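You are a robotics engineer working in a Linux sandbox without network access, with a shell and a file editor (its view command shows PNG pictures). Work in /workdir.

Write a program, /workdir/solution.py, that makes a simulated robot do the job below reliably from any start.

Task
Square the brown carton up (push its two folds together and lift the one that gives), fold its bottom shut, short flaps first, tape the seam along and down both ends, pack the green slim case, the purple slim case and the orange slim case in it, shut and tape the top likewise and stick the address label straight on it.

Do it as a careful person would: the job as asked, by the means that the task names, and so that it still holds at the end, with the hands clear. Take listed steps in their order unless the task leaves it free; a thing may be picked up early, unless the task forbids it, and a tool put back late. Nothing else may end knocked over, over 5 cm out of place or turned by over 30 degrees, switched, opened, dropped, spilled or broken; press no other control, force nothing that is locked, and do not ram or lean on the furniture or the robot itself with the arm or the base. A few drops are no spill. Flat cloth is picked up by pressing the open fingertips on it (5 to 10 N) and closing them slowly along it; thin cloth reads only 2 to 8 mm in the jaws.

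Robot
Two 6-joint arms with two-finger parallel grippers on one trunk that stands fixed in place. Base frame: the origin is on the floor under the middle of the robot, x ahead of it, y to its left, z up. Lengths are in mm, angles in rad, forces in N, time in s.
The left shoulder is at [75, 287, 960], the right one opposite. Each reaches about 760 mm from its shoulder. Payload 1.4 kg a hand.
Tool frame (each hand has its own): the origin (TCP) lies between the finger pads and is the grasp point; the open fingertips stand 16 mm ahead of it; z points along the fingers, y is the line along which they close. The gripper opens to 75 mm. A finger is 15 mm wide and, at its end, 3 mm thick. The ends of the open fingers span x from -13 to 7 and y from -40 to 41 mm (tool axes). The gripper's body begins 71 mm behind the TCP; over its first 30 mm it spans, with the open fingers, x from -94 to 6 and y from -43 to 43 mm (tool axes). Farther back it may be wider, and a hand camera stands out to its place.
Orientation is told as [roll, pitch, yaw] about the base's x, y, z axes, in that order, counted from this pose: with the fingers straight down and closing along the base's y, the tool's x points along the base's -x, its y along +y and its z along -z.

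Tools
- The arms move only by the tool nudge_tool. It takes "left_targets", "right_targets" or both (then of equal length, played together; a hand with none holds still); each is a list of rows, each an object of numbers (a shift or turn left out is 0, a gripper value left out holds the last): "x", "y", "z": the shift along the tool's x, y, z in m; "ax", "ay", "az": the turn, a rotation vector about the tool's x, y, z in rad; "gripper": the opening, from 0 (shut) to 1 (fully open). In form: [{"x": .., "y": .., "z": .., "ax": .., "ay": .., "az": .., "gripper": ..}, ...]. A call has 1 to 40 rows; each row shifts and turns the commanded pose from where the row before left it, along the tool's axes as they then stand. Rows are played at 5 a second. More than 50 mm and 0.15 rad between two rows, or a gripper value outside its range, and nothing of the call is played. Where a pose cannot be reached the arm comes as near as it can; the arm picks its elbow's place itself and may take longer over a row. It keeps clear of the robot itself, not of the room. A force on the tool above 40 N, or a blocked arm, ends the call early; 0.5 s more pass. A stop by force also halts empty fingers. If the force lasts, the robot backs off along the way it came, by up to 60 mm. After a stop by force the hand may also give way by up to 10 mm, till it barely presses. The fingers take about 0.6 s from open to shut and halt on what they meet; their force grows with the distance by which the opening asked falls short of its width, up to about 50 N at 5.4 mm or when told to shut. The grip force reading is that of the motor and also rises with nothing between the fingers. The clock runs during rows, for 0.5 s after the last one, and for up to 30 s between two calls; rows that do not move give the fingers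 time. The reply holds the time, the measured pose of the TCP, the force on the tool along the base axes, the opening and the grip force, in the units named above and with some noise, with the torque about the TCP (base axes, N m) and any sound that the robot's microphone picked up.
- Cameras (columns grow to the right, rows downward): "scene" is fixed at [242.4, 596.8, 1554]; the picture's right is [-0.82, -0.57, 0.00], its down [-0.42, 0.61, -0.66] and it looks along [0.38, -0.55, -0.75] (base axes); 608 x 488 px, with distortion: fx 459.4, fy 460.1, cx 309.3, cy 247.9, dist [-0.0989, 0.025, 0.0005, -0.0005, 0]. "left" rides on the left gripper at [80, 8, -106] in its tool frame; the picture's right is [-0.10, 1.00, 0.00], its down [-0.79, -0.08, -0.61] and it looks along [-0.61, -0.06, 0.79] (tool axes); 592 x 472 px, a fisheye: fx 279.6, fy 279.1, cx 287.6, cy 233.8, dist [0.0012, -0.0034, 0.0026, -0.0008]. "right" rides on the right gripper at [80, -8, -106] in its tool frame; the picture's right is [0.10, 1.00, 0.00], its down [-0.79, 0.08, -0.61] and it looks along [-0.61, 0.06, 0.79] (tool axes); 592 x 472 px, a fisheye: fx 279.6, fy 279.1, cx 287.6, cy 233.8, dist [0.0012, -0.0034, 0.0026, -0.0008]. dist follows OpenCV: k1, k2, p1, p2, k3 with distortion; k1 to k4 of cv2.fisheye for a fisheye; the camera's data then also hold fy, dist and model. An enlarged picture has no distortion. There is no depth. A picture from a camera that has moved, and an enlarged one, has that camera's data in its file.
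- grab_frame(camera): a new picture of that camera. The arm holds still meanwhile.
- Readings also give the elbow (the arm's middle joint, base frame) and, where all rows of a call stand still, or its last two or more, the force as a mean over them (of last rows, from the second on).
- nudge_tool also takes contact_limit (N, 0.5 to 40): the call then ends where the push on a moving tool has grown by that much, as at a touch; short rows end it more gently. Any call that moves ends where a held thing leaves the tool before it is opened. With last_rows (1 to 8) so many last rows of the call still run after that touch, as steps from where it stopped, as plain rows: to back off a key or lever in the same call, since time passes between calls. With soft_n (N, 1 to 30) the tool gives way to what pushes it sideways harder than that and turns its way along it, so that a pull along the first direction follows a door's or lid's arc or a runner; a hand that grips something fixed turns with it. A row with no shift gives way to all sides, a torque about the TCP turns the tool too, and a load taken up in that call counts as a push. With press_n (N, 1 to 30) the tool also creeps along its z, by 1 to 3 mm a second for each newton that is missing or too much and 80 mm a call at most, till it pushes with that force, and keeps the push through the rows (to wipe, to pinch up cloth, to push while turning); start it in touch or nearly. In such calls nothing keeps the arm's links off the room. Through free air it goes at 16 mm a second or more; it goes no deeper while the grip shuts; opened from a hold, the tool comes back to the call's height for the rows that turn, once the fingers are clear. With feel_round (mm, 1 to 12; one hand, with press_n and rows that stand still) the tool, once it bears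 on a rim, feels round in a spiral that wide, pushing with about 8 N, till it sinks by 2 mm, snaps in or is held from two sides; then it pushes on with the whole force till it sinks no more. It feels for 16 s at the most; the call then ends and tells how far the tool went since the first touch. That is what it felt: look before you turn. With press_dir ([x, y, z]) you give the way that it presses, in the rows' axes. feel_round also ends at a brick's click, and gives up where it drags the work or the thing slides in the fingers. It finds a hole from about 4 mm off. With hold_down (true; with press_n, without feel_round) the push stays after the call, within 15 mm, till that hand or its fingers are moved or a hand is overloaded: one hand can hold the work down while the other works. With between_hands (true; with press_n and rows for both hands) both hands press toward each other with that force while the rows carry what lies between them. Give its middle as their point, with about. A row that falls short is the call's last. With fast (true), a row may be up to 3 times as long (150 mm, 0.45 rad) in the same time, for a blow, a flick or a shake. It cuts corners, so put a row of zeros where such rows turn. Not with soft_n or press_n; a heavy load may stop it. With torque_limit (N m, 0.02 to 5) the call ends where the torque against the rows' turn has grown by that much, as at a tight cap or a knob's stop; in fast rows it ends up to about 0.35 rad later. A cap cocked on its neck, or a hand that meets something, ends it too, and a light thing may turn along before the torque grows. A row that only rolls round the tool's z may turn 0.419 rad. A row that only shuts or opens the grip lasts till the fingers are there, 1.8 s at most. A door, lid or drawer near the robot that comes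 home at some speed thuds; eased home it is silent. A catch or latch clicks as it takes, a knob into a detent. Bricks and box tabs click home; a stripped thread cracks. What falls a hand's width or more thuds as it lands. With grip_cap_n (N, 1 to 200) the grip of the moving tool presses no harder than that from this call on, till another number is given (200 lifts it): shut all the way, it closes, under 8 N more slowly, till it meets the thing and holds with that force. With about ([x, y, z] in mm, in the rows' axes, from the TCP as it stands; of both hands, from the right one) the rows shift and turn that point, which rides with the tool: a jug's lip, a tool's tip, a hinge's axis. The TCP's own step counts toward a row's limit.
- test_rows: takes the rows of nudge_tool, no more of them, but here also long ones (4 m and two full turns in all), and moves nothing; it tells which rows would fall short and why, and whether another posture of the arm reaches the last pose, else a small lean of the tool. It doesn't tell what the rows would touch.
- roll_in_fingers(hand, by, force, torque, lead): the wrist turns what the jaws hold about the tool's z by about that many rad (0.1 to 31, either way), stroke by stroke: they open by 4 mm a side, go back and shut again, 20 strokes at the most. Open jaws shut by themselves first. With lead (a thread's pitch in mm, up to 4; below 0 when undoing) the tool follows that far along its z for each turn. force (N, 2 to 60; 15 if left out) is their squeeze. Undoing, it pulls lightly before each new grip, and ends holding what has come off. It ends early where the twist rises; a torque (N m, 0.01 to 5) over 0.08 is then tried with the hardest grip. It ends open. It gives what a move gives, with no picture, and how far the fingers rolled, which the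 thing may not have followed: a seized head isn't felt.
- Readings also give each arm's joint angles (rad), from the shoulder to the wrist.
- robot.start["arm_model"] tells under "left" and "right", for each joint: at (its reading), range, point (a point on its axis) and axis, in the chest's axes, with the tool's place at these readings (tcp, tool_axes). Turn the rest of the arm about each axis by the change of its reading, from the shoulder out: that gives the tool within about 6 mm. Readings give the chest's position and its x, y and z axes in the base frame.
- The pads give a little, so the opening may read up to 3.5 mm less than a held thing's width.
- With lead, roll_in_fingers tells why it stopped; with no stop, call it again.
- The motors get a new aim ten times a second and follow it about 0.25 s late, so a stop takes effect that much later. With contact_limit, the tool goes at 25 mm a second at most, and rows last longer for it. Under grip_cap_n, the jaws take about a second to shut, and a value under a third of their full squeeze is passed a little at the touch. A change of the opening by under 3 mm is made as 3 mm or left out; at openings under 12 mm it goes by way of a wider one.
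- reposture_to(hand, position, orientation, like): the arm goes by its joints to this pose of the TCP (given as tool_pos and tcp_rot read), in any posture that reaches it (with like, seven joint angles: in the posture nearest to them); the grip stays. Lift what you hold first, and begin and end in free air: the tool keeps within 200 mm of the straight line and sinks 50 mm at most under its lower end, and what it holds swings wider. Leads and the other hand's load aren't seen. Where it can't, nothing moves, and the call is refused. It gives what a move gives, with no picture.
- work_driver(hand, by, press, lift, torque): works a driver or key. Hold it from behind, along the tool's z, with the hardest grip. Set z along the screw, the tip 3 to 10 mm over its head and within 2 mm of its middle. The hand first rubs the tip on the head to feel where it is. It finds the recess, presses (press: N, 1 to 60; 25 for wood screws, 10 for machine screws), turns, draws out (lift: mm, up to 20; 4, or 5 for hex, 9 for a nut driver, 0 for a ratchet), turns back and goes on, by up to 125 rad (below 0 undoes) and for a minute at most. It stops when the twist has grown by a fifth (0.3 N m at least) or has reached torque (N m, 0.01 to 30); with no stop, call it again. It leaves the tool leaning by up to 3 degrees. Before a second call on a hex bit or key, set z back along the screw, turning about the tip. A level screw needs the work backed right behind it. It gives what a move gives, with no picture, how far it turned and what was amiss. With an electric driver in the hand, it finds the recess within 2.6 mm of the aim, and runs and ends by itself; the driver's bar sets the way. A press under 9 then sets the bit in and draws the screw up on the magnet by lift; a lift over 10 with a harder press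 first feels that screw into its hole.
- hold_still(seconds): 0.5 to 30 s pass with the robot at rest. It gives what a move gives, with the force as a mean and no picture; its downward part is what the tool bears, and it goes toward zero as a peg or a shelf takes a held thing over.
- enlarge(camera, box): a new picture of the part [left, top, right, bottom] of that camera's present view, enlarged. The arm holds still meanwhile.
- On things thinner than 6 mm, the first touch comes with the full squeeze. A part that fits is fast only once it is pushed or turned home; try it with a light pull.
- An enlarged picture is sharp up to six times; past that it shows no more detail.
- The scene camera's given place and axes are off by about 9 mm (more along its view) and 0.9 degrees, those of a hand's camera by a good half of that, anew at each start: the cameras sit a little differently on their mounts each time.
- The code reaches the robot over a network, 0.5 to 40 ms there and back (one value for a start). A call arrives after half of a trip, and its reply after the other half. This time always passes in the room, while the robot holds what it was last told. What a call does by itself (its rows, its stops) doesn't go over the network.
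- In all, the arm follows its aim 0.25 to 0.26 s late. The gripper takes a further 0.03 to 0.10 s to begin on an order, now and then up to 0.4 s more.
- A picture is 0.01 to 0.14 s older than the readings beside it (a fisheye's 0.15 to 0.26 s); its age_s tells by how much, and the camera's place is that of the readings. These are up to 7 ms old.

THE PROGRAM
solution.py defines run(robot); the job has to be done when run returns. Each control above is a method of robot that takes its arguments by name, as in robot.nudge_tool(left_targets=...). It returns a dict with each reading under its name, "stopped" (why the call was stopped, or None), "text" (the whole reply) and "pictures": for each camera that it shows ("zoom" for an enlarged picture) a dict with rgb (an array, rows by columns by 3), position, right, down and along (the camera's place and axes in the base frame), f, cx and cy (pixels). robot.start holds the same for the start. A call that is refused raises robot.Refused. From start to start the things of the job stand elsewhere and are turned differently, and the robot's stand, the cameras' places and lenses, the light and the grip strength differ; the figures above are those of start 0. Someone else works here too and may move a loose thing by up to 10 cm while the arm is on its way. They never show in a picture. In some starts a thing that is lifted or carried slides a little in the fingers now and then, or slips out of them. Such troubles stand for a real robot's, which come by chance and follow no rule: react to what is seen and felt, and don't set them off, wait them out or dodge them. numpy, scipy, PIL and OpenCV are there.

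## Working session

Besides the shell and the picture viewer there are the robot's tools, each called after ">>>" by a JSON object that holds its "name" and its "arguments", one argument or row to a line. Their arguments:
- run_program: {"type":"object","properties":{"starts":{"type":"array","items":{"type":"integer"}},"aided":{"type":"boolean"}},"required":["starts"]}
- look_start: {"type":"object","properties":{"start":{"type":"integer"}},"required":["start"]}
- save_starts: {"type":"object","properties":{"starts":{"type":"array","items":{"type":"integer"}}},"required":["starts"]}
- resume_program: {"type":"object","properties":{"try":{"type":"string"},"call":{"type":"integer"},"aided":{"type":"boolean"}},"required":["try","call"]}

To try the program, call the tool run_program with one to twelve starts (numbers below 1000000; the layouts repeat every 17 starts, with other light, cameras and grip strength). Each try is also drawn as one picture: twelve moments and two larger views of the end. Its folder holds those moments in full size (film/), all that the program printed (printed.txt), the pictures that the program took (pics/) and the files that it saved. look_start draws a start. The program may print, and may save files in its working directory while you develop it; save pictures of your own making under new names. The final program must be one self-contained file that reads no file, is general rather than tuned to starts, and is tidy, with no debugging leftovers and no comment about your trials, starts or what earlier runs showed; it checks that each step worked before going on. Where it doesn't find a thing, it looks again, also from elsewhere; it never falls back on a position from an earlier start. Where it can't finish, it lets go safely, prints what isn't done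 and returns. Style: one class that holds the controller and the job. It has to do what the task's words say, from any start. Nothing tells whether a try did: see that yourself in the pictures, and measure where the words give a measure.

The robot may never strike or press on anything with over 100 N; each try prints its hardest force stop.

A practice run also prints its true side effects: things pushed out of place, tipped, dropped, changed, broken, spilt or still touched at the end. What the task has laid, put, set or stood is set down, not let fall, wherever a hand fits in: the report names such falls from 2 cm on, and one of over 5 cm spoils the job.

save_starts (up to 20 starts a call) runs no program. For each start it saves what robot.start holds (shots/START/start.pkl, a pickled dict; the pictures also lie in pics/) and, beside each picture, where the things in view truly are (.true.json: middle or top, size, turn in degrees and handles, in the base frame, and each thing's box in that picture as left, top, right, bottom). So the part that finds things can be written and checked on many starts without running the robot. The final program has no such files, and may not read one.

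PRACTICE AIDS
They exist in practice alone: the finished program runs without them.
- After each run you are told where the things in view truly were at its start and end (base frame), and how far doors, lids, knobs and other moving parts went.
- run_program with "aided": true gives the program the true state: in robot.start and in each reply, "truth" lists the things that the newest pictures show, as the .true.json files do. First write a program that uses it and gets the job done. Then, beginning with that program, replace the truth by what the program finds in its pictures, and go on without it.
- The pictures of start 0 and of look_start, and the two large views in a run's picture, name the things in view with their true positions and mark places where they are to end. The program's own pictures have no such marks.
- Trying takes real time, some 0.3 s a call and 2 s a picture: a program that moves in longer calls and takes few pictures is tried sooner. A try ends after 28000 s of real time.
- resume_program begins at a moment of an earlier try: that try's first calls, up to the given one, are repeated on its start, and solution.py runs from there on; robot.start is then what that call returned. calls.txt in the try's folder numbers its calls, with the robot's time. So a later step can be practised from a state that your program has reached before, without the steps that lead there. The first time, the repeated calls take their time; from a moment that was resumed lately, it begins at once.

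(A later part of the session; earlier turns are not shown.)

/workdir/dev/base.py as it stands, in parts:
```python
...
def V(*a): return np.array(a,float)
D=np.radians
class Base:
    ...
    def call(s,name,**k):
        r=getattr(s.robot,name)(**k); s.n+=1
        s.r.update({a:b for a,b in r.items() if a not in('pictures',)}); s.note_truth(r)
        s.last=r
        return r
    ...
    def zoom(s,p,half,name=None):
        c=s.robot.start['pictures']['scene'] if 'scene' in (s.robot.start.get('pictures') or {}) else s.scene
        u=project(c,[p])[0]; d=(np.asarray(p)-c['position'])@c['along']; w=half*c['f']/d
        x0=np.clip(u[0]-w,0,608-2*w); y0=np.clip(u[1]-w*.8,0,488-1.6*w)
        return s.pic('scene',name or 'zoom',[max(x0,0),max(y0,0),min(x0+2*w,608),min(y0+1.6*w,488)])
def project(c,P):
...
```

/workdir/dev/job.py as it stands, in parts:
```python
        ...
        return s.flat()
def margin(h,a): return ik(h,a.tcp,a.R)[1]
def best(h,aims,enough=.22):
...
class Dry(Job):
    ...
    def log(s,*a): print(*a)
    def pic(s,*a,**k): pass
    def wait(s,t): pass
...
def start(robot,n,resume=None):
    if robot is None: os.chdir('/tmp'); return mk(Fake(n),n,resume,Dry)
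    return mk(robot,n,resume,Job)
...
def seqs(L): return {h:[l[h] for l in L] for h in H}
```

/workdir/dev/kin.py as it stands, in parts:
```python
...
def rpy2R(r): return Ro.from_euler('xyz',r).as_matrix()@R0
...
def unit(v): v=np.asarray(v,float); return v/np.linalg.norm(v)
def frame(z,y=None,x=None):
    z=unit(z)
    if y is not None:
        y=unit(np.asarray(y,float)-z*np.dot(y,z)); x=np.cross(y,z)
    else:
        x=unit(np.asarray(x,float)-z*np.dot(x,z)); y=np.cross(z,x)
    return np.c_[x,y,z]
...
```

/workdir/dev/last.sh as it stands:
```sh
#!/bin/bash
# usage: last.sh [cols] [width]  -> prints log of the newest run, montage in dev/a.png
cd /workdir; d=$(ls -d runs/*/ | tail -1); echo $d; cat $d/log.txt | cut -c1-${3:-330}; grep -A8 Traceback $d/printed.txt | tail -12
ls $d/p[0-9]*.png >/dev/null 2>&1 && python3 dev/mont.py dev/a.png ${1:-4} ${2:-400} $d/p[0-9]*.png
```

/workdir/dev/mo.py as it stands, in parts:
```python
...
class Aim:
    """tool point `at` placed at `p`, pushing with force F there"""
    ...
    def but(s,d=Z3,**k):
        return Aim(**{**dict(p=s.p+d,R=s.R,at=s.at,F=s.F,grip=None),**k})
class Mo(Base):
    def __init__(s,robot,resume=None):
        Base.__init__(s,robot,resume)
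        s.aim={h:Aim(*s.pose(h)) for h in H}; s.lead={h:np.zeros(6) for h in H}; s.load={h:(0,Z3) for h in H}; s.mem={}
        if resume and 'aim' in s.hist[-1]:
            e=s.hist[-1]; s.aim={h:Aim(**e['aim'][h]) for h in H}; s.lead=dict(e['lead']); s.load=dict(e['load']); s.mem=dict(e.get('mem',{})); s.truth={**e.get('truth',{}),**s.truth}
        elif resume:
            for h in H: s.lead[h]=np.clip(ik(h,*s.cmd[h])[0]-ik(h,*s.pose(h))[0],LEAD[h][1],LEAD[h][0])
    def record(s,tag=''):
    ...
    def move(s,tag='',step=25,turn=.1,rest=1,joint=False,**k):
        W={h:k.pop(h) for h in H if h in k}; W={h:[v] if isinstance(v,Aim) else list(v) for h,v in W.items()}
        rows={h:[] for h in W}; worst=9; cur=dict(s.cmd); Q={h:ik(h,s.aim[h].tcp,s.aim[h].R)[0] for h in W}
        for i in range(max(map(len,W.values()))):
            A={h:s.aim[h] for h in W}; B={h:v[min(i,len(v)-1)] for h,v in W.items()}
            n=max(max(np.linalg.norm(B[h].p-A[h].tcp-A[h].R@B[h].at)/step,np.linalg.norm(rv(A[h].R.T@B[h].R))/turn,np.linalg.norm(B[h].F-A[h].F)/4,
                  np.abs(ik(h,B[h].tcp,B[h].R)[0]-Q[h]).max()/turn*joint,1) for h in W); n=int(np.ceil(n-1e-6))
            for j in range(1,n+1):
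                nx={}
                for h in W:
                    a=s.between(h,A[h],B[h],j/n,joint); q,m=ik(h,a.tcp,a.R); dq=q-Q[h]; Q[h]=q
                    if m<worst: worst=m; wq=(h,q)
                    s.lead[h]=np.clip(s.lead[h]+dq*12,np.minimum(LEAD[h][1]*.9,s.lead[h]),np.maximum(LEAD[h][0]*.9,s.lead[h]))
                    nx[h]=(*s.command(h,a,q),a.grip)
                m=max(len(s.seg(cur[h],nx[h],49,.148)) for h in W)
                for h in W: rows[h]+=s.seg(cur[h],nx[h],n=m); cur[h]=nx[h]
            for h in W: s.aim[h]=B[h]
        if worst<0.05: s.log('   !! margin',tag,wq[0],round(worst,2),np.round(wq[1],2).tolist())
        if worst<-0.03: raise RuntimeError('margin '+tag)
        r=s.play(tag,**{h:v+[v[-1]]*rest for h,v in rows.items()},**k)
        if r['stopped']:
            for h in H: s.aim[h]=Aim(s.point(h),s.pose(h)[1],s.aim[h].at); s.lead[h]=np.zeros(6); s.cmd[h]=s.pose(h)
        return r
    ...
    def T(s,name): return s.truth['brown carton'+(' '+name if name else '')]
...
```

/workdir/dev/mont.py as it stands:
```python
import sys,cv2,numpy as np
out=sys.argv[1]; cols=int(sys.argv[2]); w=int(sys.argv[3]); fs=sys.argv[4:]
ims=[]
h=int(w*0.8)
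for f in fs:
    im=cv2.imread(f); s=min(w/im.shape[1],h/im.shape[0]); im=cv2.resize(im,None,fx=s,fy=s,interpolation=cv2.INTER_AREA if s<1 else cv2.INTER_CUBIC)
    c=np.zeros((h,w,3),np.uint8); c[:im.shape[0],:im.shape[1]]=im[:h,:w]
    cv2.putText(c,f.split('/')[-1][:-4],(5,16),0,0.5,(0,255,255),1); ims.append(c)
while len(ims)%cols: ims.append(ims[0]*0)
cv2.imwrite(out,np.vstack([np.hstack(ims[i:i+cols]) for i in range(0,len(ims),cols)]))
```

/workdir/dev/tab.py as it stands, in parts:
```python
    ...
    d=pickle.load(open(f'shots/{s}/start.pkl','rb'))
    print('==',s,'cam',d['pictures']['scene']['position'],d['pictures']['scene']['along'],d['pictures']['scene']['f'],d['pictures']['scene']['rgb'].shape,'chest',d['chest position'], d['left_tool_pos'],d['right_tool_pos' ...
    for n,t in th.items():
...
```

>>> {"name": "resume_program", "arguments": {
  "try": "040_start4",
  "call": 33,
  "aided": true
}}

```text
start 4: the program ran to its end; ended at 114 s after 42 calls; force stops 0; side effects: none; picture: runs/045_start4/film.png
truly, at the start (base frame, mm): brown carton middle [435.0, 235.0, 742.0], turned -90.0 degrees; green slim case middle [317.0, -175.0, 759.0], turned -90.0 degrees; brown carton inside top [390.0, 235.0, 828.0], turned -90.0 degrees; purple slim case middle [401.0, -175.0, 759.0], turned -90.0 degrees; orange slim case middle [485.0, -175.0, 759.0], turned -90.0 degrees; address label middle [605.0, -180.0, 815.0], turned -90.0 degrees; brown carton right bottom flap middle [345.0, 40.0, 745.0], turned to -0.0 degrees (shut 90.0, open 0.0); brown carton back bottom flap middle [341.0, 65.0, 752.0], turned to 0.0 degrees (shut 90.0, open 0.0); brown carton back wall middle [435.0, 65.0, 752.0], turned to 178.0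 degrees (shut 90.0, open 0.0); brown carton front bottom flap middle [341.0, 235.0, 742.0], turned to 0.0 degrees (shut 90.0, open 0.0); brown carton left bottom flap middle [345.0, 260.0, 749.0], turned to 0.0 degrees (shut 90.0, open 0.0); brown carton back top flap middle [529.0, 65.0, 752.0], turned to 0.0 degrees (shut 90.0, open 0.0); brown carton left wall middle [435.0, 260.0, 749.0], turned to 2.0 degrees (shut 90.0, open 0.0); label feeder middle [631.0, -180.0, 777.0], turned -90.0 degrees; brown carton front top flap middle [529.0, 235.0, 742.0], turned to 0.0 degrees (shut 90.0, open 0.0); brown carton left top flap middle [525.0, 260.0, 749.0], turned to 0.0 degrees (shut 90.0, open 0.0)
truly, at the end (base frame, mm): brown carton middle [476.0, 163.0, 853.0], turned -90.0 degrees; green slim case middle [317.0, -175.0, 759.0], turned -90.0 degrees; brown carton inside top [432.0, 75.0, 855.0], turned -90.0 degrees; purple slim case middle [401.0, -175.0, 759.0], turned -90.0 degrees; orange slim case middle [485.0, -175.0, 759.0], turned -90.0 degrees; address label middle [605.0, -180.0, 815.0], turned -90.0 degrees; brown carton left bottom flap middle [387.0, 76.0, 965.0], turned to 0.0 degrees (shut 90.0, open 0.0); brown carton left wall middle [477.0, 77.0, 965.0], turned to 89.2 degrees (shut 90.0, open 0.0); brown carton left top flap middle [567.0, 78.0, 965.0], turned to 0.0 degrees (shut 90.0, open 0.0); brown carton front bottom flap middle [383.0, 161.0, 853.0], turned to 1.3 degrees (shut 90.0, open 0.0); brown carton back wall middle [478.0, -11.0, 854.0], turned to 90.8 degrees (shut 90.0, open 0.0); brown carton back bottom flap middle [384.0, -11.0, 854.0], turned to 0.8 degrees (shut 90.0, open 0.0); brown carton front top flap middle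 [570.0, 163.0, 853.0], turned to 0.0 degrees (shut 90.0, open 0.0); brown carton back top flap middle [572.0, -10.0, 854.0], turned to 0.0 degrees (shut 90.0, open 0.0); brown carton right bottom flap middle [387.0, 74.0, 742.0], turned to 0.7 degrees (shut 90.0, open 0.0); brown carton right wall middle [477.0, 74.0, 742.0], turned to 89.2 degrees (shut 90.0, open 0.0)
truly, parts that move: brown carton right bottom flap turns from 90 (shut) to 0 (open) degrees: -0 at the start, -0 to 0.7 on the way, 0.7 at the end; brown carton back bottom flap turns from 90 (shut) to 0 (open) degrees: 0 at the start, 0 to 0.8 on the way, 0.8 at the end; brown carton back wall turns from 90 (shut) to 0 (open) degrees: 178 at the start, 87.4 to 178 on the way, 90.8 at the end; brown carton front bottom flap turns from 90 (shut) to 0 (open) degrees: 0 at the start, 0 to 1.3 on the way, 1.3 at the end; brown carton left bottom flap turns from 90 (shut) to 0 (open) degrees: 0 at the start, 0 to 0 on the way, 0 at the end; brown carton back top flap turns from 90 (shut) to 0 (open) degrees: 0 at the start, 0 to 0 on the way, 0 at the end; brown carton left wall turns from 90 (shut) to 0 (open) degrees: 2 at the start, 2 to 92.6 on the way, 89.2 at the end; brown carton front top flap turns from 90 (shut) to 0 (open) degrees: 0 at the start, 0 to 0 on the way, 0 at the end
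```

```bash
cd /workdir; dev/last.sh 4 400 | grep -v -E "settle| grip | clear "| tail -42
```

```text
0 870 every row is in reach
0 900 every row is in reach
0 930 every row is in reach
-150 790 right hand would fall short: row 1, 2, 3, 4, 5, 6, 7, 8, 9, 10, 11, 12, 13, 14, 15, 16, 17, 18, 19, 20, 21, 22, 23, 24, 25, 26, 27, 28, 29, 30 (row 1: the arm would meet 
-150 830 right hand would fall short: row 1, 2, 3, 4, 5, 6, 7, 8, 9, 10, 11, 12, 13, 14, 15, 16, 17, 18, 19, 20, 21, 22, 23, 24, 25, 26, 27, 28, 29, 30 (row 1: the arm would meet 
-150 870 every row is in reach
-150 900 every row is in reach
-150 930 every row is in reach
-300 790 right hand would fall short: row 1, 2, 3, 4, 5, 6, 7, 8, 9, 10, 11, 12, 13, 14, 15, 16, 17, 18, 19, 20, 21, 22, 23, 24, 25, 26, 27, 28, 29, 30 (row 1: the arm would meet 
-300 830 right hand would fall short: row 1, 2, 3, 4, 5, 6, 7, 8, 9, 10, 11, 12, 13, 14, 15, 16, 17, 18, 19, 20, 21, 22, 23, 24, 25, 26, 27, 28, 29, 30 (row 1: the arm would meet 
-300 870 right hand would fall short: row 15, 16, 17, 18, 19, 20, 21, 22, 23, 24, 25, 26, 27, 28, 29, 30 (row 15: the arm would meet the robot's body; short by 8.0 mm and 0.0 rad;
-300 900 right hand would fall short: row 13, 14, 15, 16, 17, 18, 19, 20, 21, 22, 23, 24, 25, 26, 27, 28, 29, 30 (row 13: the arm would meet the robot's body; short by 5.0 mm and 
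-300 930 right hand would fall short: row 9, 10, 11, 12, 13, 14, 15, 16, 17, 18, 19, 20, 21, 22, 23, 24, 25, 26, 27, 28, 29, 30 (row 9: the arm would meet the robot's body; short 
#51 t=84.0 ready l p[281.6 196.8 873.4] e[-2.9 31.4 21.4] r[ 0.5 11.5 -0.1] F[1 2 3] g40.0
#51 t=84.0 ready r p[285.6 -37.8 876.8] e[ -1.9 -31.3 24.8] r[-0.3 10.8 0.1] F[1 0 1] g40.0
     >> left hand out of reach, approached as far as the arm can: row 2 (row 2: the arm would meet the robot's body; short by 19.0 mm and 0.087 rad)
     >> right hand out of reach, approached as far as the arm can: row 2 (row 2: the arm would meet the robot's body; short by 20.0 mm and 0.087 rad)
     >> left hand out of reach, approached as far as the arm can: row 1 (row 1: the arm would meet the robot's body; short by 7.0 mm and 0.017 rad)
     >> right hand out of reach, approached as far as the arm can: row 1 (row 1: the arm would meet the robot's body; short by 8.0 mm and 0.035 rad)
#56 T brown carton:[439, 173, 853] y-89 t90 | left wall:90
#57 T brown carton:[439, 173, 853] y-89 t90 | left wall:90
#58 t=89.1 in l p[312.8 187.5 862.5] e[-3.7 21.5 10.5] r[ 0.7 13.1 -1.3] F[-6 2 4] g40.0
#58 t=89.1 in r p[320.4 -31.6 872.1] e[ 0.9 -25.6 20.1] r[ 1.4 11. -0.8] F[-3 -4 0] g40.0
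#60 T brown carton:[467, 166, 853] y-89 t89 | left wall:89
#61 t=96.5 s1 l p[ 369.9 157.6 1021.6] e[31.4 21.6 17.1] r[-0.7 10. -1. ] F[-5 0 -4] g0.0
#61 t=96.5 s1 r p[ 371.3 -68.9 1024.6] e[ 29.8 -32.9 20.1] r[ 3.2 10.8 -1.1] F[-5 -4 -3] g0.0
#62 T brown carton:[476, 163, 853] y-90 t89 | left wall:89
#64 t=100.5 re l p[ 368.2 161.8 1023.6] e[29.7 25.8 19.1] r[-1.1 10.7 -0.7] F[ 4 -2 3] g15.9
#67 t=107.6 re r p[ 373.  -69.8 1024.7] e[ 31.5 -33.8 20.2] r[ 3.6 11.3 -1.4] F[3 3 2] g15.9
#69 T brown carton:[476, 163, 853] y-90 t89 | left wall:89
#70 t=112.6 s2 l p[ 413.5 155.6 1023.1] e[35.8 22.5 23.1] r[-1.  9.2 -0.8] F[-6 2 -5] g0.0
#70 t=112.6 s2 r p[ 446.5 -67.7 1027.4] e[ 24.2 -34.6 27.4] r[ 4.3 5.6 -3. ] F[-7 -4 -4] g0.0
     >> right hand out of reach, approached as far as the arm can: row 9 (row 9: joint 4 at its end (1 is at the shoulder); short by 11.0 mm and 0.087 rad)
#71 T brown carton:[476, 163, 853] y-90 t89 | left wall:89
#72 t=113.4 open l p[ 409.2 155.6 1026.6] e[31.5 22.5 24.6] r[-1.2 10.1 -0.5] F[-7 2 -4] g40.0
#72 t=113.4 open r p[ 443.6 -69.1 1026.6] e[ 21.3 -36.  24.6] r[ 4.1 6.2 -2.3] F[2 1 2] g40.0
     >> left hand out of reach, approached as far as the arm can: row 1 (row 1: joint 4 at its end (1 is at the shoulder); short by 7.0 mm and 0.017 rad)
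#73 t=114.4 off l p[ 419.2 158.7 1044.6] e[41.5 25.6 -7.4] r[-1.8 15. -0.2] F[ 1 1 -3] g40.0
#73 t=114.4 off r p[ 449.4 -74. 1073.9] e[ 27.1 -40.9 21.9] r[ 3.8 6.6 -2.4] F[4 3 5] g40.0
     >> left hand out of reach, approached as far as the arm can: row 2 (row 2: joint 4 at its end (1 is at the shoulder); short by 20.0 mm and 0.052 rad)
#74 T brown carton:[476, 163, 853] y-90 t89 | left wall:89
#75 T brown carton:[476, 163, 853] y-90 t89 | left wall:89
```

View /workdir/dev/a.png

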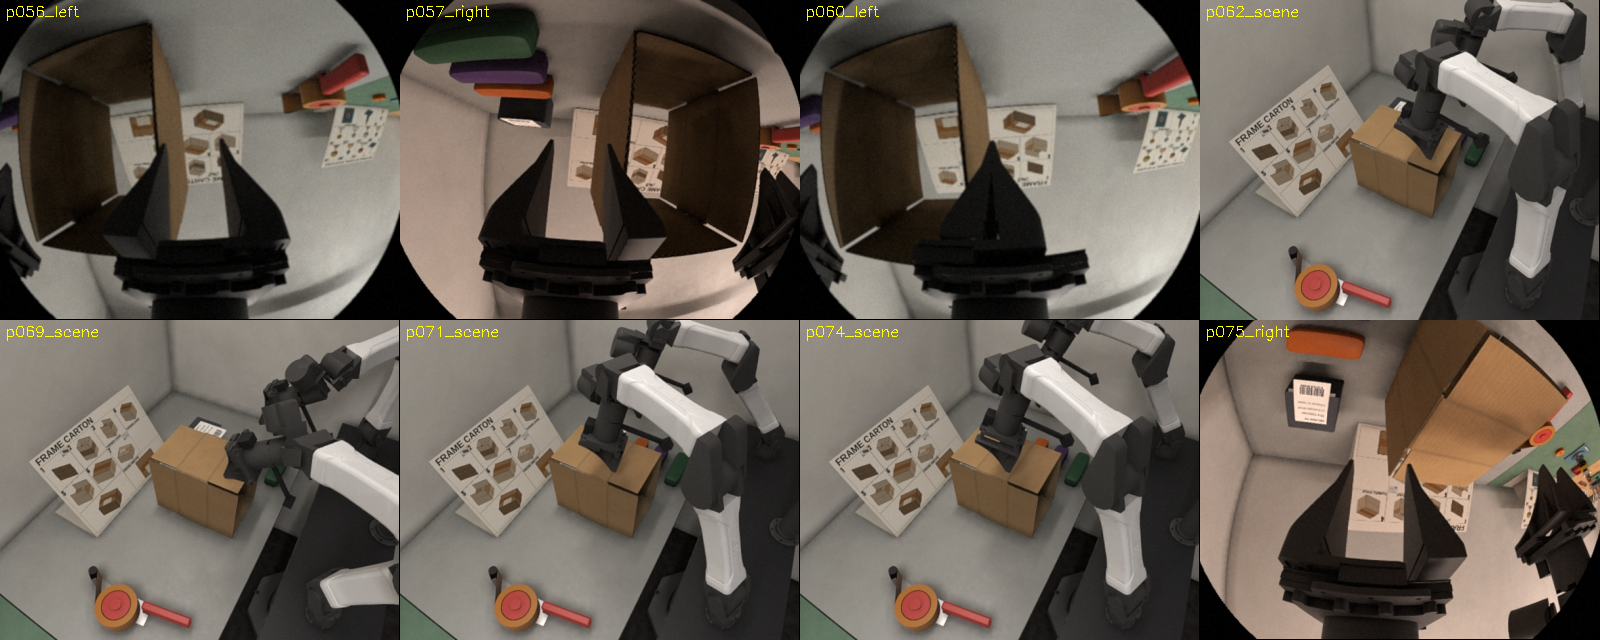

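```bash
cd /workdir; cp solution.py dev/s3.py
cat > solution.py <<'E'
import sys,re; sys.path.insert(0,'/workdir/dev')
from job import *
def run(robot):
    b=start(robot,4,('040_start4',33)); b.quiet=True
    if robot:
      p0,Rc=b.cmd['right']
      for y in (0,-200):
        for z in (780,810,830,845,855):
          R=Ry(D(-45))@R0; rows=[]; p,Rp=p0,Rc
          for x in range(300,105,-5):
            t=V(x,y,z)-R@V(80,-8,-106); d=Rp.T@(t-p)/1000; rows.append(dict(zip(('x','y','z','ax','ay','az'),map(float,np.r_[d,rv(Rp.T@R)])))); p,Rp=t,R
          r=b.call('test_rows',right_targets=rows); m=re.search(r'row (\d+)',r['text']); b.log(y,z,m and 305-5*int(m[1]),'body' in r['text'])
    c=b.scene['position']
    for name,P,ax,w in(('side',V(470,330,1130),'y',0),('side2',V(470,330,1130),'y',40),('back',V(470,330,1130),'x',0),('back2',V(470,330,1130),'x',40)):
        v=unit(c-P); u=unit(np.cross(v,UP)); ww=np.cross(v,u)
        A=[Aim(P,frame(np.cos(a)*u+np.sin(a)*ww,**{ax:v*sg}),V(-30,0,-50),grip=w) for a in np.arange(0,6.28,.2) for sg in ((1,-1) if ax=='y' else (-1,))]
        a=max(A,key=lambda a:margin('left',a)); b.move(name,left=a,joint=True,rest=4); b.log(name,margin('left',a))
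        if robot: b.zoom(P,170,name)
if __name__=='__main__': run(None)
E
python3 solution.py | tail -8
```

```text
side l [ 470.  330. 1130.] m0.64 [0.17, 0.03, 2.18, -0.73, 2.47, -0.9]
side 0.6370476172382711
side2 l [ 470.  330. 1130.] m0.64 [0.17, 0.03, 2.18, -0.73, 2.47, -0.9]
side2 0.6370476172382711
back l [ 470.  330. 1130.] m0.68 [0.13, -0.03, 2.23, -0.72, 2.43, 0.67]
back 0.6751859857162241
back2 l [ 470.  330. 1130.] m0.68 [0.13, -0.03, 2.23, -0.72, 2.43, 0.67]
back2 0.6751859857162241
```

>>> {"name": "resume_program", "arguments": {
  "try": "040_start4",
  "call": 33
}}

```text
start 4: the program ran to its end; ended at 93 s after 18 calls; force stops 0; side effects: none; picture: runs/046_start4/film.png
truly, at the start (base frame, mm): brown carton middle [435.0, 235.0, 742.0], turned -90.0 degrees; green slim case middle [317.0, -175.0, 759.0], turned -90.0 degrees; brown carton inside top [390.0, 235.0, 828.0], turned -90.0 degrees; purple slim case middle [401.0, -175.0, 759.0], turned -90.0 degrees; orange slim case middle [485.0, -175.0, 759.0], turned -90.0 degrees; address label middle [605.0, -180.0, 815.0], turned -90.0 degrees; brown carton right bottom flap middle [345.0, 40.0, 745.0], turned to -0.0 degrees (shut 90.0, open 0.0); brown carton back bottom flap middle [341.0, 65.0, 752.0], turned to 0.0 degrees (shut 90.0, open 0.0); brown carton back wall middle [435.0, 65.0, 752.0], turned to 178.0 degrees (shut 90.0, open 0.0); brown carton front bottom flap middle [341.0, 235.0, 742.0], turned to 0.0 degrees (shut 90.0, open 0.0); brown carton left bottom flap middle [345.0, 260.0, 749.0], turned to 0.0 degrees (shut 90.0, open 0.0); brown carton back top flap middle [529.0, 65.0, 752.0], turned to 0.0 degrees (shut 90.0, open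 0.0); brown carton left wall middle [435.0, 260.0, 749.0], turned to 2.0 degrees (shut 90.0, open 0.0); label feeder middle [631.0, -180.0, 777.0], turned -90.0 degrees; brown carton front top flap middle [529.0, 235.0, 742.0], turned to 0.0 degrees (shut 90.0, open 0.0); brown carton left top flap middle [525.0, 260.0, 749.0], turned to 0.0 degrees (shut 90.0, open 0.0)
truly, at the end (base frame, mm): brown carton middle [442.0, 170.0, 853.0], turned 91.0 degrees; green slim case middle [317.0, -175.0, 759.0], turned -90.0 degrees; purple slim case middle [401.0, -175.0, 759.0], turned -90.0 degrees; orange slim case middle [485.0, -175.0, 759.0], turned -90.0 degrees; address label middle [605.0, -180.0, 815.0], turned -90.0 degrees; brown carton back wall middle [446.0, -4.0, 853.0], turned to 87.4 degrees (shut 90.0, open 0.0); brown carton back bottom flap middle [352.0, -6.0, 853.0], turned to 0.0 degrees (shut 90.0, open 0.0); brown carton back top flap middle [540.0, -1.0, 853.0], turned to 0.0 degrees (shut 90.0, open 0.0); brown carton left wall middle [444.0, 78.0, 965.0], turned to 92.6 degrees (shut 90.0, open 0.0); brown carton right bottom flap middle [354.0, 86.0, 742.0], turned to 0.1 degrees (shut 90.0, open 0.0); brown carton left bottom flap middle [354.0, 76.0, 965.0], turned to 0.0 degrees (shut 90.0, open 0.0); brown carton left top flap middle [534.0, 80.0, 965.0], turned to 0.0 degrees (shut 90.0, open 0.0); label feeder middle [631.0, -180.0, 777.0], turned -90.0 degrees; brown carton front bottom flap middle [348.0, 168.0, 853.0], turned to 0.0 degrees (shut 90.0, open 0.0); brown carton front top flap middle [535.0, 172.0, 853.0], turned to 0.0 degrees (shut 90.0, open 0.0); red tape gun middle [469.0, 484.0, 769.0], turned 10.0 degrees
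truly, parts that move: brown carton right bottom flap turns from 90 (shut) to 0 (open) degrees: -0 at the start, -0 to 0.1 on the way, 0.1 at the end; brown carton back bottom flap turns from 90 (shut) to 0 (open) degrees: 0 at the start, 0 to 0 on the way, 0 at the end; brown carton back wall turns from 90 (shut) to 0 (open) degrees: 178 at the start, 87.4 to 178 on the way, 87.4 at the end; brown carton front bottom flap turns from 90 (shut) to 0 (open) degrees: 0 at the start, 0 to 0 on the way, 0 at the end; brown carton left bottom flap turns from 90 (shut) to 0 (open) degrees: 0 at the start, 0 to 0 on the way, 0 at the end; brown carton back top flap turns from 90 (shut) to 0 (open) degrees: 0 at the start, 0 to 0 on the way, 0 at the end; brown carton left wall turns from 90 (shut) to 0 (open) degrees: 2 at the start, 2 to 92.6 on the way, 92.6 at the end; brown carton front top flap turns from 90 (shut) to 0 (open) degrees: 0 at the start, 0 to 0 on the way, 0 at the end
```

```bash
cd /workdir; cat runs/046*/log.txt; cat > /tmp/t2.py <<'E'
import sys,glob; sys.path.insert(0,'/workdir/dev')
from job import *
hist={e['n']:e for e in pickle.load(open('runs/046_start4/hist.pkl','rb'))}; out=[]
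for f in sorted(glob.glob('runs/046_start4/p0*.pkl')):
    c=pickle.load(open(f,'rb')); r=hist[int(f.split('/')[-1][1:4])]['r']; p=V(*r['left_tool_pos']); R=rpy2R(r['left_tcp_rot'])
    a,z=np.meshgrid(np.arange(-130,130,.4),np.arange(-200,40,.4))
    P=np.stack([a,0*a,z] if 'side' in f else [0*a-30,a,z],-1)@R.T+p
    u=project(c,P.reshape(-1,3)).reshape(*a.shape,2).astype('f'); im=cv2.remap(c['rgb'][:,:,::-1],u[...,0],u[...,1],1)
    im=(255*(im/255.)**.55).astype('u1')
    for k in range(-120,130,20): cv2.line(im,(int((k+130)/.4),0),(int((k+130)/.4),8 if k else 600),(0,0,255)); cv2.putText(im,str(k),(int((k+130)/.4)-12,22),0,.4,(0,0,255))
    for k in range(-180,40,20): cv2.line(im,(0,int((k+200)/.4)),(8 if k else 650,int((k+200)/.4)),(0,0,255)); cv2.putText(im,str(k),(10,int((k+200)/.4)+4),0,.4,(0,0,255))
    out.append(im)
cv2.imwrite('dev/a.png',np.vstack([np.hstack(out[:2]),np.hstack(out[2:])]))
E
python3 /tmp/t2.py
```

```text
0 780 185 True
0 810 185 True
0 830 185 True
0 845 185 True
0 855 185 True
-200 780 180 True
-200 810 185 True
-200 830 185 True
-200 845 185 True
-200 855 185 True
side 0.6370476172382711
side2 0.6370476172382711
back 0.6751859857162241
back2 0.6751859857162241
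```

View /workdir/dev/a.png

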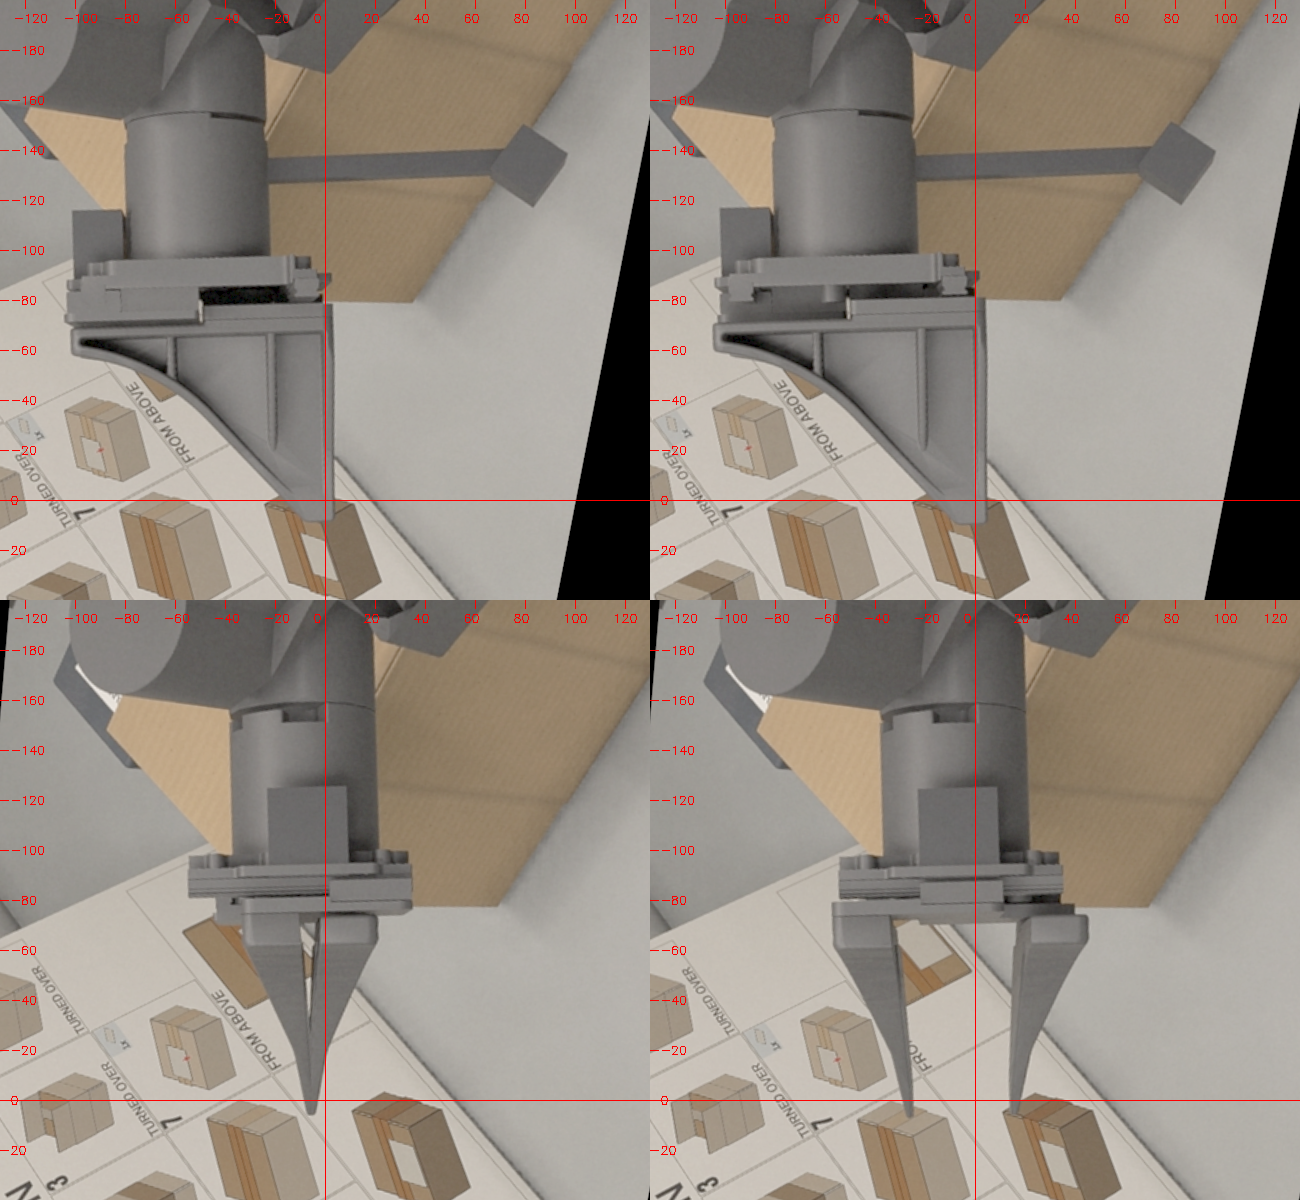

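```bash
cd /workdir
cat > dev/clear.py <<'E'
from mo import *
def hand_points(h,w):
    P=[]
    for z,x0,t in((16,-5,2),(6,-14,4),(-4,-23,5.5),(-12,-31,7),(-22,-40,11),(-33,-50,16),(-44,-70,21),(-51,-95,24),(-64,-95,26)):
        for x in np.linspace(x0,7,2+int((7-x0)/12)):
            for sd in(1,-1): P+=[(x,sd*(w/2+.1),z),(x,sd*(w/2+t),z)]
    P+=[(x,y,z) for x in np.linspace(-97,7,8) for y in np.linspace(-44,44,8) for z in(-70,-90)]
    P+=[(-46+29*np.cos(a),29*np.sin(a),z) for a in np.arange(0,6.28,.5) for z in(-105,-125,-145,-170,-195)]
    P+=[(x,8*SG[h],-126) for x in range(-15,75,10)]+[(85+a,8*SG[h]+y,-126+c) for a,c in((16,0),(-16,0),(0,16),(0,-16)) for y in(-12,12)]
    return np.array(P,float)
def world(h,a,w): return hand_points(h,w)@a.R.T+a.tcp
def boxd(P,c,R,half):
    q=np.abs((P-c)@R)-half; return np.linalg.norm(np.maximum(q,0),axis=1)+np.minimum(q.max(1),0)
def carton(c,R,up=(0,0,0,0),dn=(0,0,0,0)):
    """panels; R columns: seam dir, across, axis up. flap angles: +u,-u (short), +v,-v (long)"""
    out={}
    for i,(n,ax,d,hh,wd,fw) in enumerate((('u+',V(1,0,0),110,47,85,79),('u-',V(-1,0,0),110,47,85,79),('v+',V(0,1,0),86,50.5,110,104),('v-',V(0,-1,0),86,50.5,110,104))):
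        t=np.cross(UP,ax); out[n]=(c+R@ax*d,R@np.c_[ax,t,UP],V(1.8,wd,hh))
        for sg,A,nm in((1,up,'^'),(-1,dn,'_')):
            a=D(A[i]); dr=sg*UP*np.cos(a)-ax*np.sin(a); out[n+nm]=(c+R@(ax*d+sg*UP*hh+dr*43),R@np.c_[np.cross(t,dr),t,dr],V(1.8,fw,43))
    return out
def gaps(h,a,w,panels,lim=12):
    P=world(h,a,w); o=[]
    for n,bx in panels.items():
        d=boxd(P,*bx); i=d.argmin()
        if d[i]<lim: o.append('%s %.0f@%s'%(n,d[i],hand_points(h,w)[i].astype(int).tolist()))
    if P[:,2].min()<745: o.append('table %.0f'%(P[:,2].min()-740))
    return o
E
python3 - <<'E'
s=open('/workdir/dev/mo.py').read()
s=s.replace("q,m=ik(h,a.tcp,a.R); dq","q,m=ik(h,a.tcp,a.R); m=min(m,stand(h,a)); dq")
s=s.replace("class Mo(Base):","""def stand(h,a):
    c=a.tcp+a.R@V(85,8*SG[h],-120); return max(c[0]-178,c[2]-872)/100
class Mo(Base):""")
s=s.replace("        if r['stopped']:\n            for h in H: s.aim","        if 'out of reach' in r['text']: raise RuntimeError('reach '+tag)\n        if r['stopped']:\n            for h in H: s.aim")
open('/workdir/dev/mo.py','w').write(s)
s=open('/workdir/dev/job.py').read()
s=s.replace("return ik(h,a.tcp,a.R)[1]","return min(ik(h,a.tcp,a.R)[1],stand(h,a)+.15)")
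open('/workdir/dev/job.py','w').write(s)
s=open('/workdir/dev/s3.py').read()
s=s.replace("112*np.cos","168*np.cos").replace("back=45","back=32").replace("318,80","313,80").replace("hold(400,50,15","hold(430,50,15").replace("hold(380,","hold(390,").replace("90,70,","90,68,").replace("45,70,0","45,68,0")
open('/workdir/solution.py','w').write(s)
E
python3 solution.py | grep -E "!!|Error|s[12]"
```

```text
s1 l [ 338.5  136.  1044.1] m0.28 [0.57, 0.06, 1.5, 1.25, 1.78, 0.55]
s1 r [ 341.5  -36.  1044.1] m0.17 [0.79, 0.35, 1.15, 1.36, 1.84, 0.74]
s2 l [ 407.7  133.1 1000. ] m0.38 [0.49, 0.3, 1.39, 1.16, 1.83, 0.71]
s2 r [ 452.3  -33.1 1000. ] m0.22 [0.61, 0.69, 0.82, 1.27, 1.7, 0.33]
```

>>> {"name": "resume_program", "arguments": {
  "try": "040_start4",
  "call": 33,
  "aided": true
}}

```text
start 4: the program ran to its end; ended at 117 s after 42 calls; force stops 0; side effects: none; picture: runs/047_start4/film.png
truly, at the start (base frame, mm): brown carton middle [435.0, 235.0, 742.0], turned -90.0 degrees; green slim case middle [317.0, -175.0, 759.0], turned -90.0 degrees; brown carton inside top [390.0, 235.0, 828.0], turned -90.0 degrees; purple slim case middle [401.0, -175.0, 759.0], turned -90.0 degrees; orange slim case middle [485.0, -175.0, 759.0], turned -90.0 degrees; address label middle [605.0, -180.0, 815.0], turned -90.0 degrees; brown carton right bottom flap middle [345.0, 40.0, 745.0], turned to -0.0 degrees (shut 90.0, open 0.0); brown carton back bottom flap middle [341.0, 65.0, 752.0], turned to 0.0 degrees (shut 90.0, open 0.0); brown carton back wall middle [435.0, 65.0, 752.0], turned to 178.0 degrees (shut 90.0, open 0.0); brown carton front bottom flap middle [341.0, 235.0, 742.0], turned to 0.0 degrees (shut 90.0, open 0.0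); brown carton left bottom flap middle [345.0, 260.0, 749.0], turned to 0.0 degrees (shut 90.0, open 0.0); brown carton back top flap middle [529.0, 65.0, 752.0], turned to 0.0 degrees (shut 90.0, open 0.0); brown carton left wall middle [435.0, 260.0, 749.0], turned to 2.0 degrees (shut 90.0, open 0.0); label feeder middle [631.0, -180.0, 777.0], turned -90.0 degrees; brown carton front top flap middle [529.0, 235.0, 742.0], turned to 0.0 degrees (shut 90.0, open 0.0); brown carton left top flap middle [525.0, 260.0, 749.0], turned to 0.0 degrees (shut 90.0, open 0.0)
truly, at the end (base frame, mm): brown carton middle [355.0, 119.0, 876.0], turned -163.0 degrees; green slim case middle [317.0, -175.0, 759.0], turned -90.0 degrees; brown carton inside top [380.0, 36.0, 921.0], turned -163.0 degrees; purple slim case middle [401.0, -175.0, 759.0], turned -90.0 degrees; orange slim case middle [485.0, -175.0, 759.0], turned -90.0 degrees; address label middle [605.0, -180.0, 815.0], turned -90.0 degrees; brown carton back bottom flap middle [407.0, -47.0, 970.0], turned to -0.4 degrees (shut 90.0, open 0.0); brown carton front bottom flap middle [355.0, 119.0, 970.0], turned to 0.3 degrees (shut 90.0, open 0.0); brown carton left bottom flap middle [488.0, 68.0, 966.0], turned to 0.0 degrees (shut 90.0, open 0.0); brown carton back wall middle [407.0, -47.0, 876.0], turned to 89.2 degrees (shut 90.0, open 0.0); brown carton right bottom flap middle [274.0, 4.0, 966.0], turned to 0.2 degrees (shut 90.0, open 0.0); brown carton left wall middle [488.0, 68.0, 876.0], turned to 90.8 degrees (shut 90.0, open 0.0); brown carton right wall middle [274.0, 4.0, 876.0], turned to 90.8 degrees (shut 90.0, open 0.0); brown carton back top flap middle [407.0, -46.0, 783.0], turned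 to 1.3 degrees (shut 90.0, open 0.0); brown carton front top flap middle [355.0, 119.0, 783.0], turned to -0.2 degrees (shut 90.0, open 0.0); brown carton left top flap middle [488.0, 68.0, 787.0], turned to 0.0 degrees (shut 90.0, open 0.0)
truly, parts that move: brown carton right bottom flap turns from 90 (shut) to 0 (open) degrees: -0 at the start, -0 to 0.2 on the way, 0.2 at the end; brown carton back bottom flap turns from 90 (shut) to 0 (open) degrees: 0 at the start, -0.4 to 0.8 on the way, -0.4 at the end; brown carton back wall turns from 90 (shut) to 0 (open) degrees: 178 at the start, 87.4 to 178 on the way, 89.2 at the end; brown carton front bottom flap turns from 90 (shut) to 0 (open) degrees: 0 at the start, -0.4 to 1 on the way, 0.3 at the end; brown carton left bottom flap turns from 90 (shut) to 0 (open) degrees: 0 at the start, 0 to 0 on the way, 0 at the end; brown carton back top flap turns from 90 (shut) to 0 (open) degrees: 0 at the start, 0 to 1.3 on the way, 1.3 at the end; brown carton left wall turns from 90 (shut) to 0 (open) degrees: 2 at the start, 2 to 92.6 on the way, 90.8 at the end; brown carton front top flap turns from 90 (shut) to 0 (open) degrees: 0 at the start, -0.2 to 0 on the way, -0.2 at the end
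```

```bash
cd /workdir; dev/last.sh 4 400 | grep -v -E "settle| clear "| tail -28
```

```text
#51 t=84.5 ready l p[278.2 168.2 904.4] e[-1.3 2.8 -3.6] r[ 1.  1.3 -0.3] F[1 1 3] g40.0
#51 t=84.5 ready r p[281.1 -7.9 906. ] e[-1.4 -1.4 -2. ] r[-0.4 1.1 0.2] F[0 0 2] g40.0
#56 T brown carton:[442, 170, 853] y91 t93 | left wall:93
#57 T brown carton:[442, 170, 853] y91 t93 | left wall:93
#58 t=90.0 in l p[310.7 165.1 905.4] e[-0.8 -0.9 -2.6] r[ 0.5 0.7 -0.3] F[-4 2 0] g40.0
#58 t=90.0 in r p[313.5 -7.5 906.1] e[-1. -1.5 -1.9] r[-0.1 0.4 0.2] F[-2 -5 1] g40.0
#59 t=94.1 grip l p[312.4 164.1 906.1] e[ 0.9 -1.9 -1.9] r[-0.1 0.5 -0. ] F[-1 1 0] g3.0
#59 t=94.1 grip r p[316.1 -5.9 907.8] e[ 1.6 0.1 -0.2] r[ 0.8 0.3 -0.2] F[-2 -3 0] g3.0
#60 T brown carton:[442, 170, 854] y-77 t89 | left wall:89
#61 t=97.4 s1 l p[ 338.5 134. 1042.7] e[ 0. -2. -1.4] r[-0.4 0.4 0.2] F[-4 1 -4] g3.0
#61 t=97.4 s1 r p[ 341.7 -37.7 1043.3] e[ 0.2 -1.7 -0.8] r[ 0.4 0.5 -0.6] F[-5 -5 -5] g3.0
#62 T brown carton:[395, 138, 915] y-178 t90 | left wall:89
#63 t=98.8 grip l p[ 337.6 134.3 1043. ] e[-0.9 -1.7 -1.1] r[-0.2 0.7 -0.6] F[-4 1 -3] g15.9
#64 t=101.2 re l p[ 337.  137.8 1046.2] e[-1.5 1.8 2.1] r[-0.  0.3 0.1] F[ 3 -1 2] g15.9
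#65 t=103.7 grip l p[ 337.4 135.7 1047.3] e[-1.1 -0.3 3.2] r[-0.5 -0.2 -0.1] F[ 3 -3 2] g3.0
#66 t=105.7 grip r p[ 339.8 -36.4 1043.9] e[-1.7 -0.4 -0.2] r[0.6 1. 0.3] F[1 0 1] g16.3
#67 t=108.0 re r p[ 342.3 -37.2 1043.9] e[ 0.8 -1.2 -0.2] r[-0.  0.9 -0. ] F[2 4 2] g16.3
#68 t=110.6 grip r p[ 342.5 -35.4 1045.2] e[1. 0.6 1.1] r[0.7 0.2 0.2] F[2 2 1] g3.0
#69 T brown carton:[390, 137, 912] y-176 t89 | left wall:89
#70 t=114.2 s2 l p[ 410.6 134.2 1012. ] e[ 2.9 1.1 12. ] r[-0.5 -2.4 0.2] F[ 3 -1 4] g3.0
#70 t=114.2 s2 r p[ 459.6 -31.1 1011.3] e[ 7.3 2. 11.3] r[ 2. -2.1 0.1] F[6 5 6] g3.0
#71 T brown carton:[356, 120, 879] y-163 t90 | left wall:91
#72 t=115.6 open l p[ 407.4 134.3 1010.7] e[-0.3 1.2 8.7] r[-0.9 -1.4 0.4] F[-4 3 -3] g40.0
#72 t=115.6 open r p[ 452.7 -35.4 1004.8] e[ 0.4 -2.3 2.8] r[0.5 0.1 0.1] F[-6 -5 -3] g40.0
#73 t=116.7 off l p[ 408.  132.5 1056.8] e[ 0.3 -0.6 4.8] r[-0.6 -0.4 0.2] F[ 1 1 -3] g40.0
#73 t=116.7 off r p[ 455.4 -35.9 1054.3] e[ 3.1 -2.8 2.3] r[0.2 0. 0. ] F[ 1 0 -1] g40.0
#74 T brown carton:[355, 119, 876] y-163 t90 | left wall:91
#75 T brown carton:[355, 119, 876] y-163 t90 | left wall:91
```

View /workdir/dev/a.png

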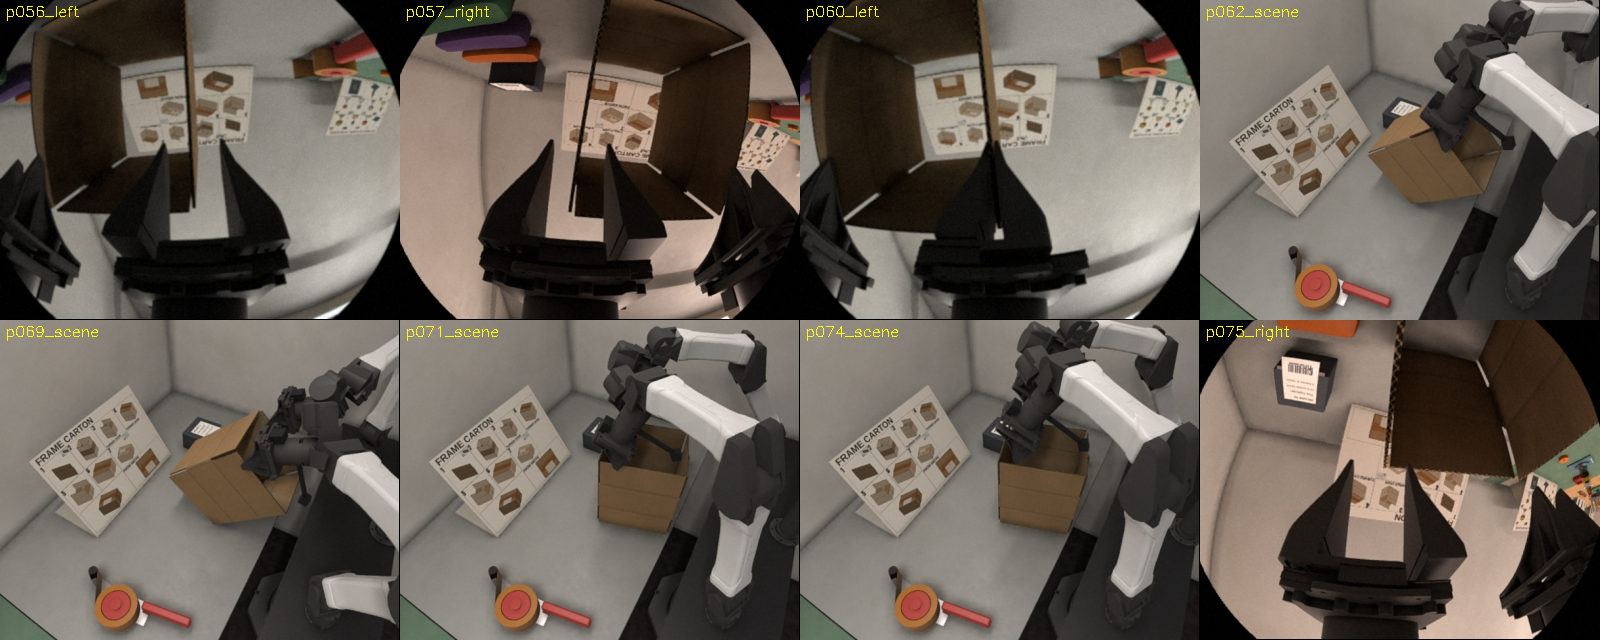

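```bash
cd /workdir; cp solution.py dev/s3.py
cat >> dev/job.py <<'E'
from clear import *
def leaned(x,top):
    """tool down with its x toward `x`, then its top leaned by the horizontal vector `top` (degrees)"""
    R=frame(-UP,x=x); n=np.linalg.norm(top)
    return rot(np.cross(UP,top),D(n))@R if n>1e-6 else R
def flaps(b,end='bottom'):
    return ' '.join('%s %.0f'%(n[0],b.T(f'{n} {end} flap')['now']) for n in('left','right','front','back'))+' sq %.0f'%b.T('left wall')['now']
def boxpose(b):
    f,k,l,r=(V(*b.T(n)['centre']) for n in('','back wall','left wall','right wall')); u=unit((l-r)*V(1,1,0)); u*=np.sign(u[0]+u[1]); return (f+k+l+r)/4,u,np.cross(UP,u)
def see(b,tag,end='bottom',cams=('scene',)):
    for c in cams: b.pic(c)
    if not isinstance(b,Dry): c,u,v=boxpose(b); b.log(tag,'t%.0f'%b.r['clock'],c,'psi %.0f'%np.degrees(np.arctan2(u[1],u[0])),flaps(b,end),'tilt',b.T('')['tilt'])
E
cat > solution.py <<'E'
import sys; sys.path.insert(0,'/workdir/dev')
from job import *
def run(robot):
    b=start(robot,4,('047_start4',75)); b.quiet=True
    c,u,v=boxpose(b)
    def short(th,out=3):
        o={}
        for h in H:
            s=SG[h]; r=np.interp(th,[0,60],[72,52]); t=D(th)
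            p=c+s*u*108+UP*47+r*(UP*np.cos(t)-s*u*np.sin(t))+out*(s*u*np.cos(t)+UP*np.sin(t))+s*v*28
            o[h]=Aim(p,leaned(s*v,-u*np.interp(th,[0,90],[22,12] if s>0 else [10,25])+s*v*np.interp(th,[0,80],[15,0])),TIP,grip=0)
            if not robot and out==3: print(th,h,'m%.2f'%margin(h,o[h]),gaps(h,o[h],0,carton(c,np.c_[u,v,UP],(th,th,0,0))))
        return o
    up=lambda A,z:{h:a.but(UP*z,R=leaned(SG[h]*v,-u*25+SG[h]*v*25),grip=0) for h,a in A.items()}
    b.move('over',**up(short(0,22),50)); b.move('down',**short(0,22)); see(b,'start')
    last=0
    for th,hold in((90,0),(90,20),(115,0),(115,20)):
        b.move('fold',**seqs([short(t) for t in np.linspace(last,th,7)]),step=15); see(b,'held %d'%th)
        if hold: b.wait(hold); see(b,'waited')
        b.move('back',**seqs([short(t,8) for t in np.linspace(th,30,4)]),step=20); see(b,'free'); b.wait(5); see(b,'later'); last=30
if __name__=='__main__': run(None)
E
python3 solution.py | grep -E "!!|Error|^[0-9]" | sed -n '1,14p;43,56p'
```

```text
Traceback (most recent call last):
  File "/workdir/solution.py", line 21, in <module>
    if __name__=='__main__': run(None)
                             ~~~^^^^^^
  File "/workdir/solution.py", line 4, in run
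    b=start(robot,4,('047_start4',75)); b.quiet=True
  File "/workdir/dev/mo.py", line 84, in start
    def start(robot,n,resume=None): return mk(robot,n,resume,Mo)
                                           ~~^^^^^^^^^^^^^^^^^^^
  File "/workdir/dev/base.py", line 135, in mk
    b=cls(robot,resume); b.scene=pickle.load(open(f'/workdir/shots/{start}/start.pkl','rb'))['pictures']['scene']; return b
  File "/workdir/dev/mo.py", line 18, in __init__
    Base.__init__(s,robot,resume)
    ~~~~~~~~~~~~~^^^^^^^^^^^^^^^^
  File "/workdir/dev/base.py", line 10, in __init__
    s.r.update(robot.start)
               ^^^^^^^^^^^
AttributeError: 'NoneType' object has no attribute 'start'
```

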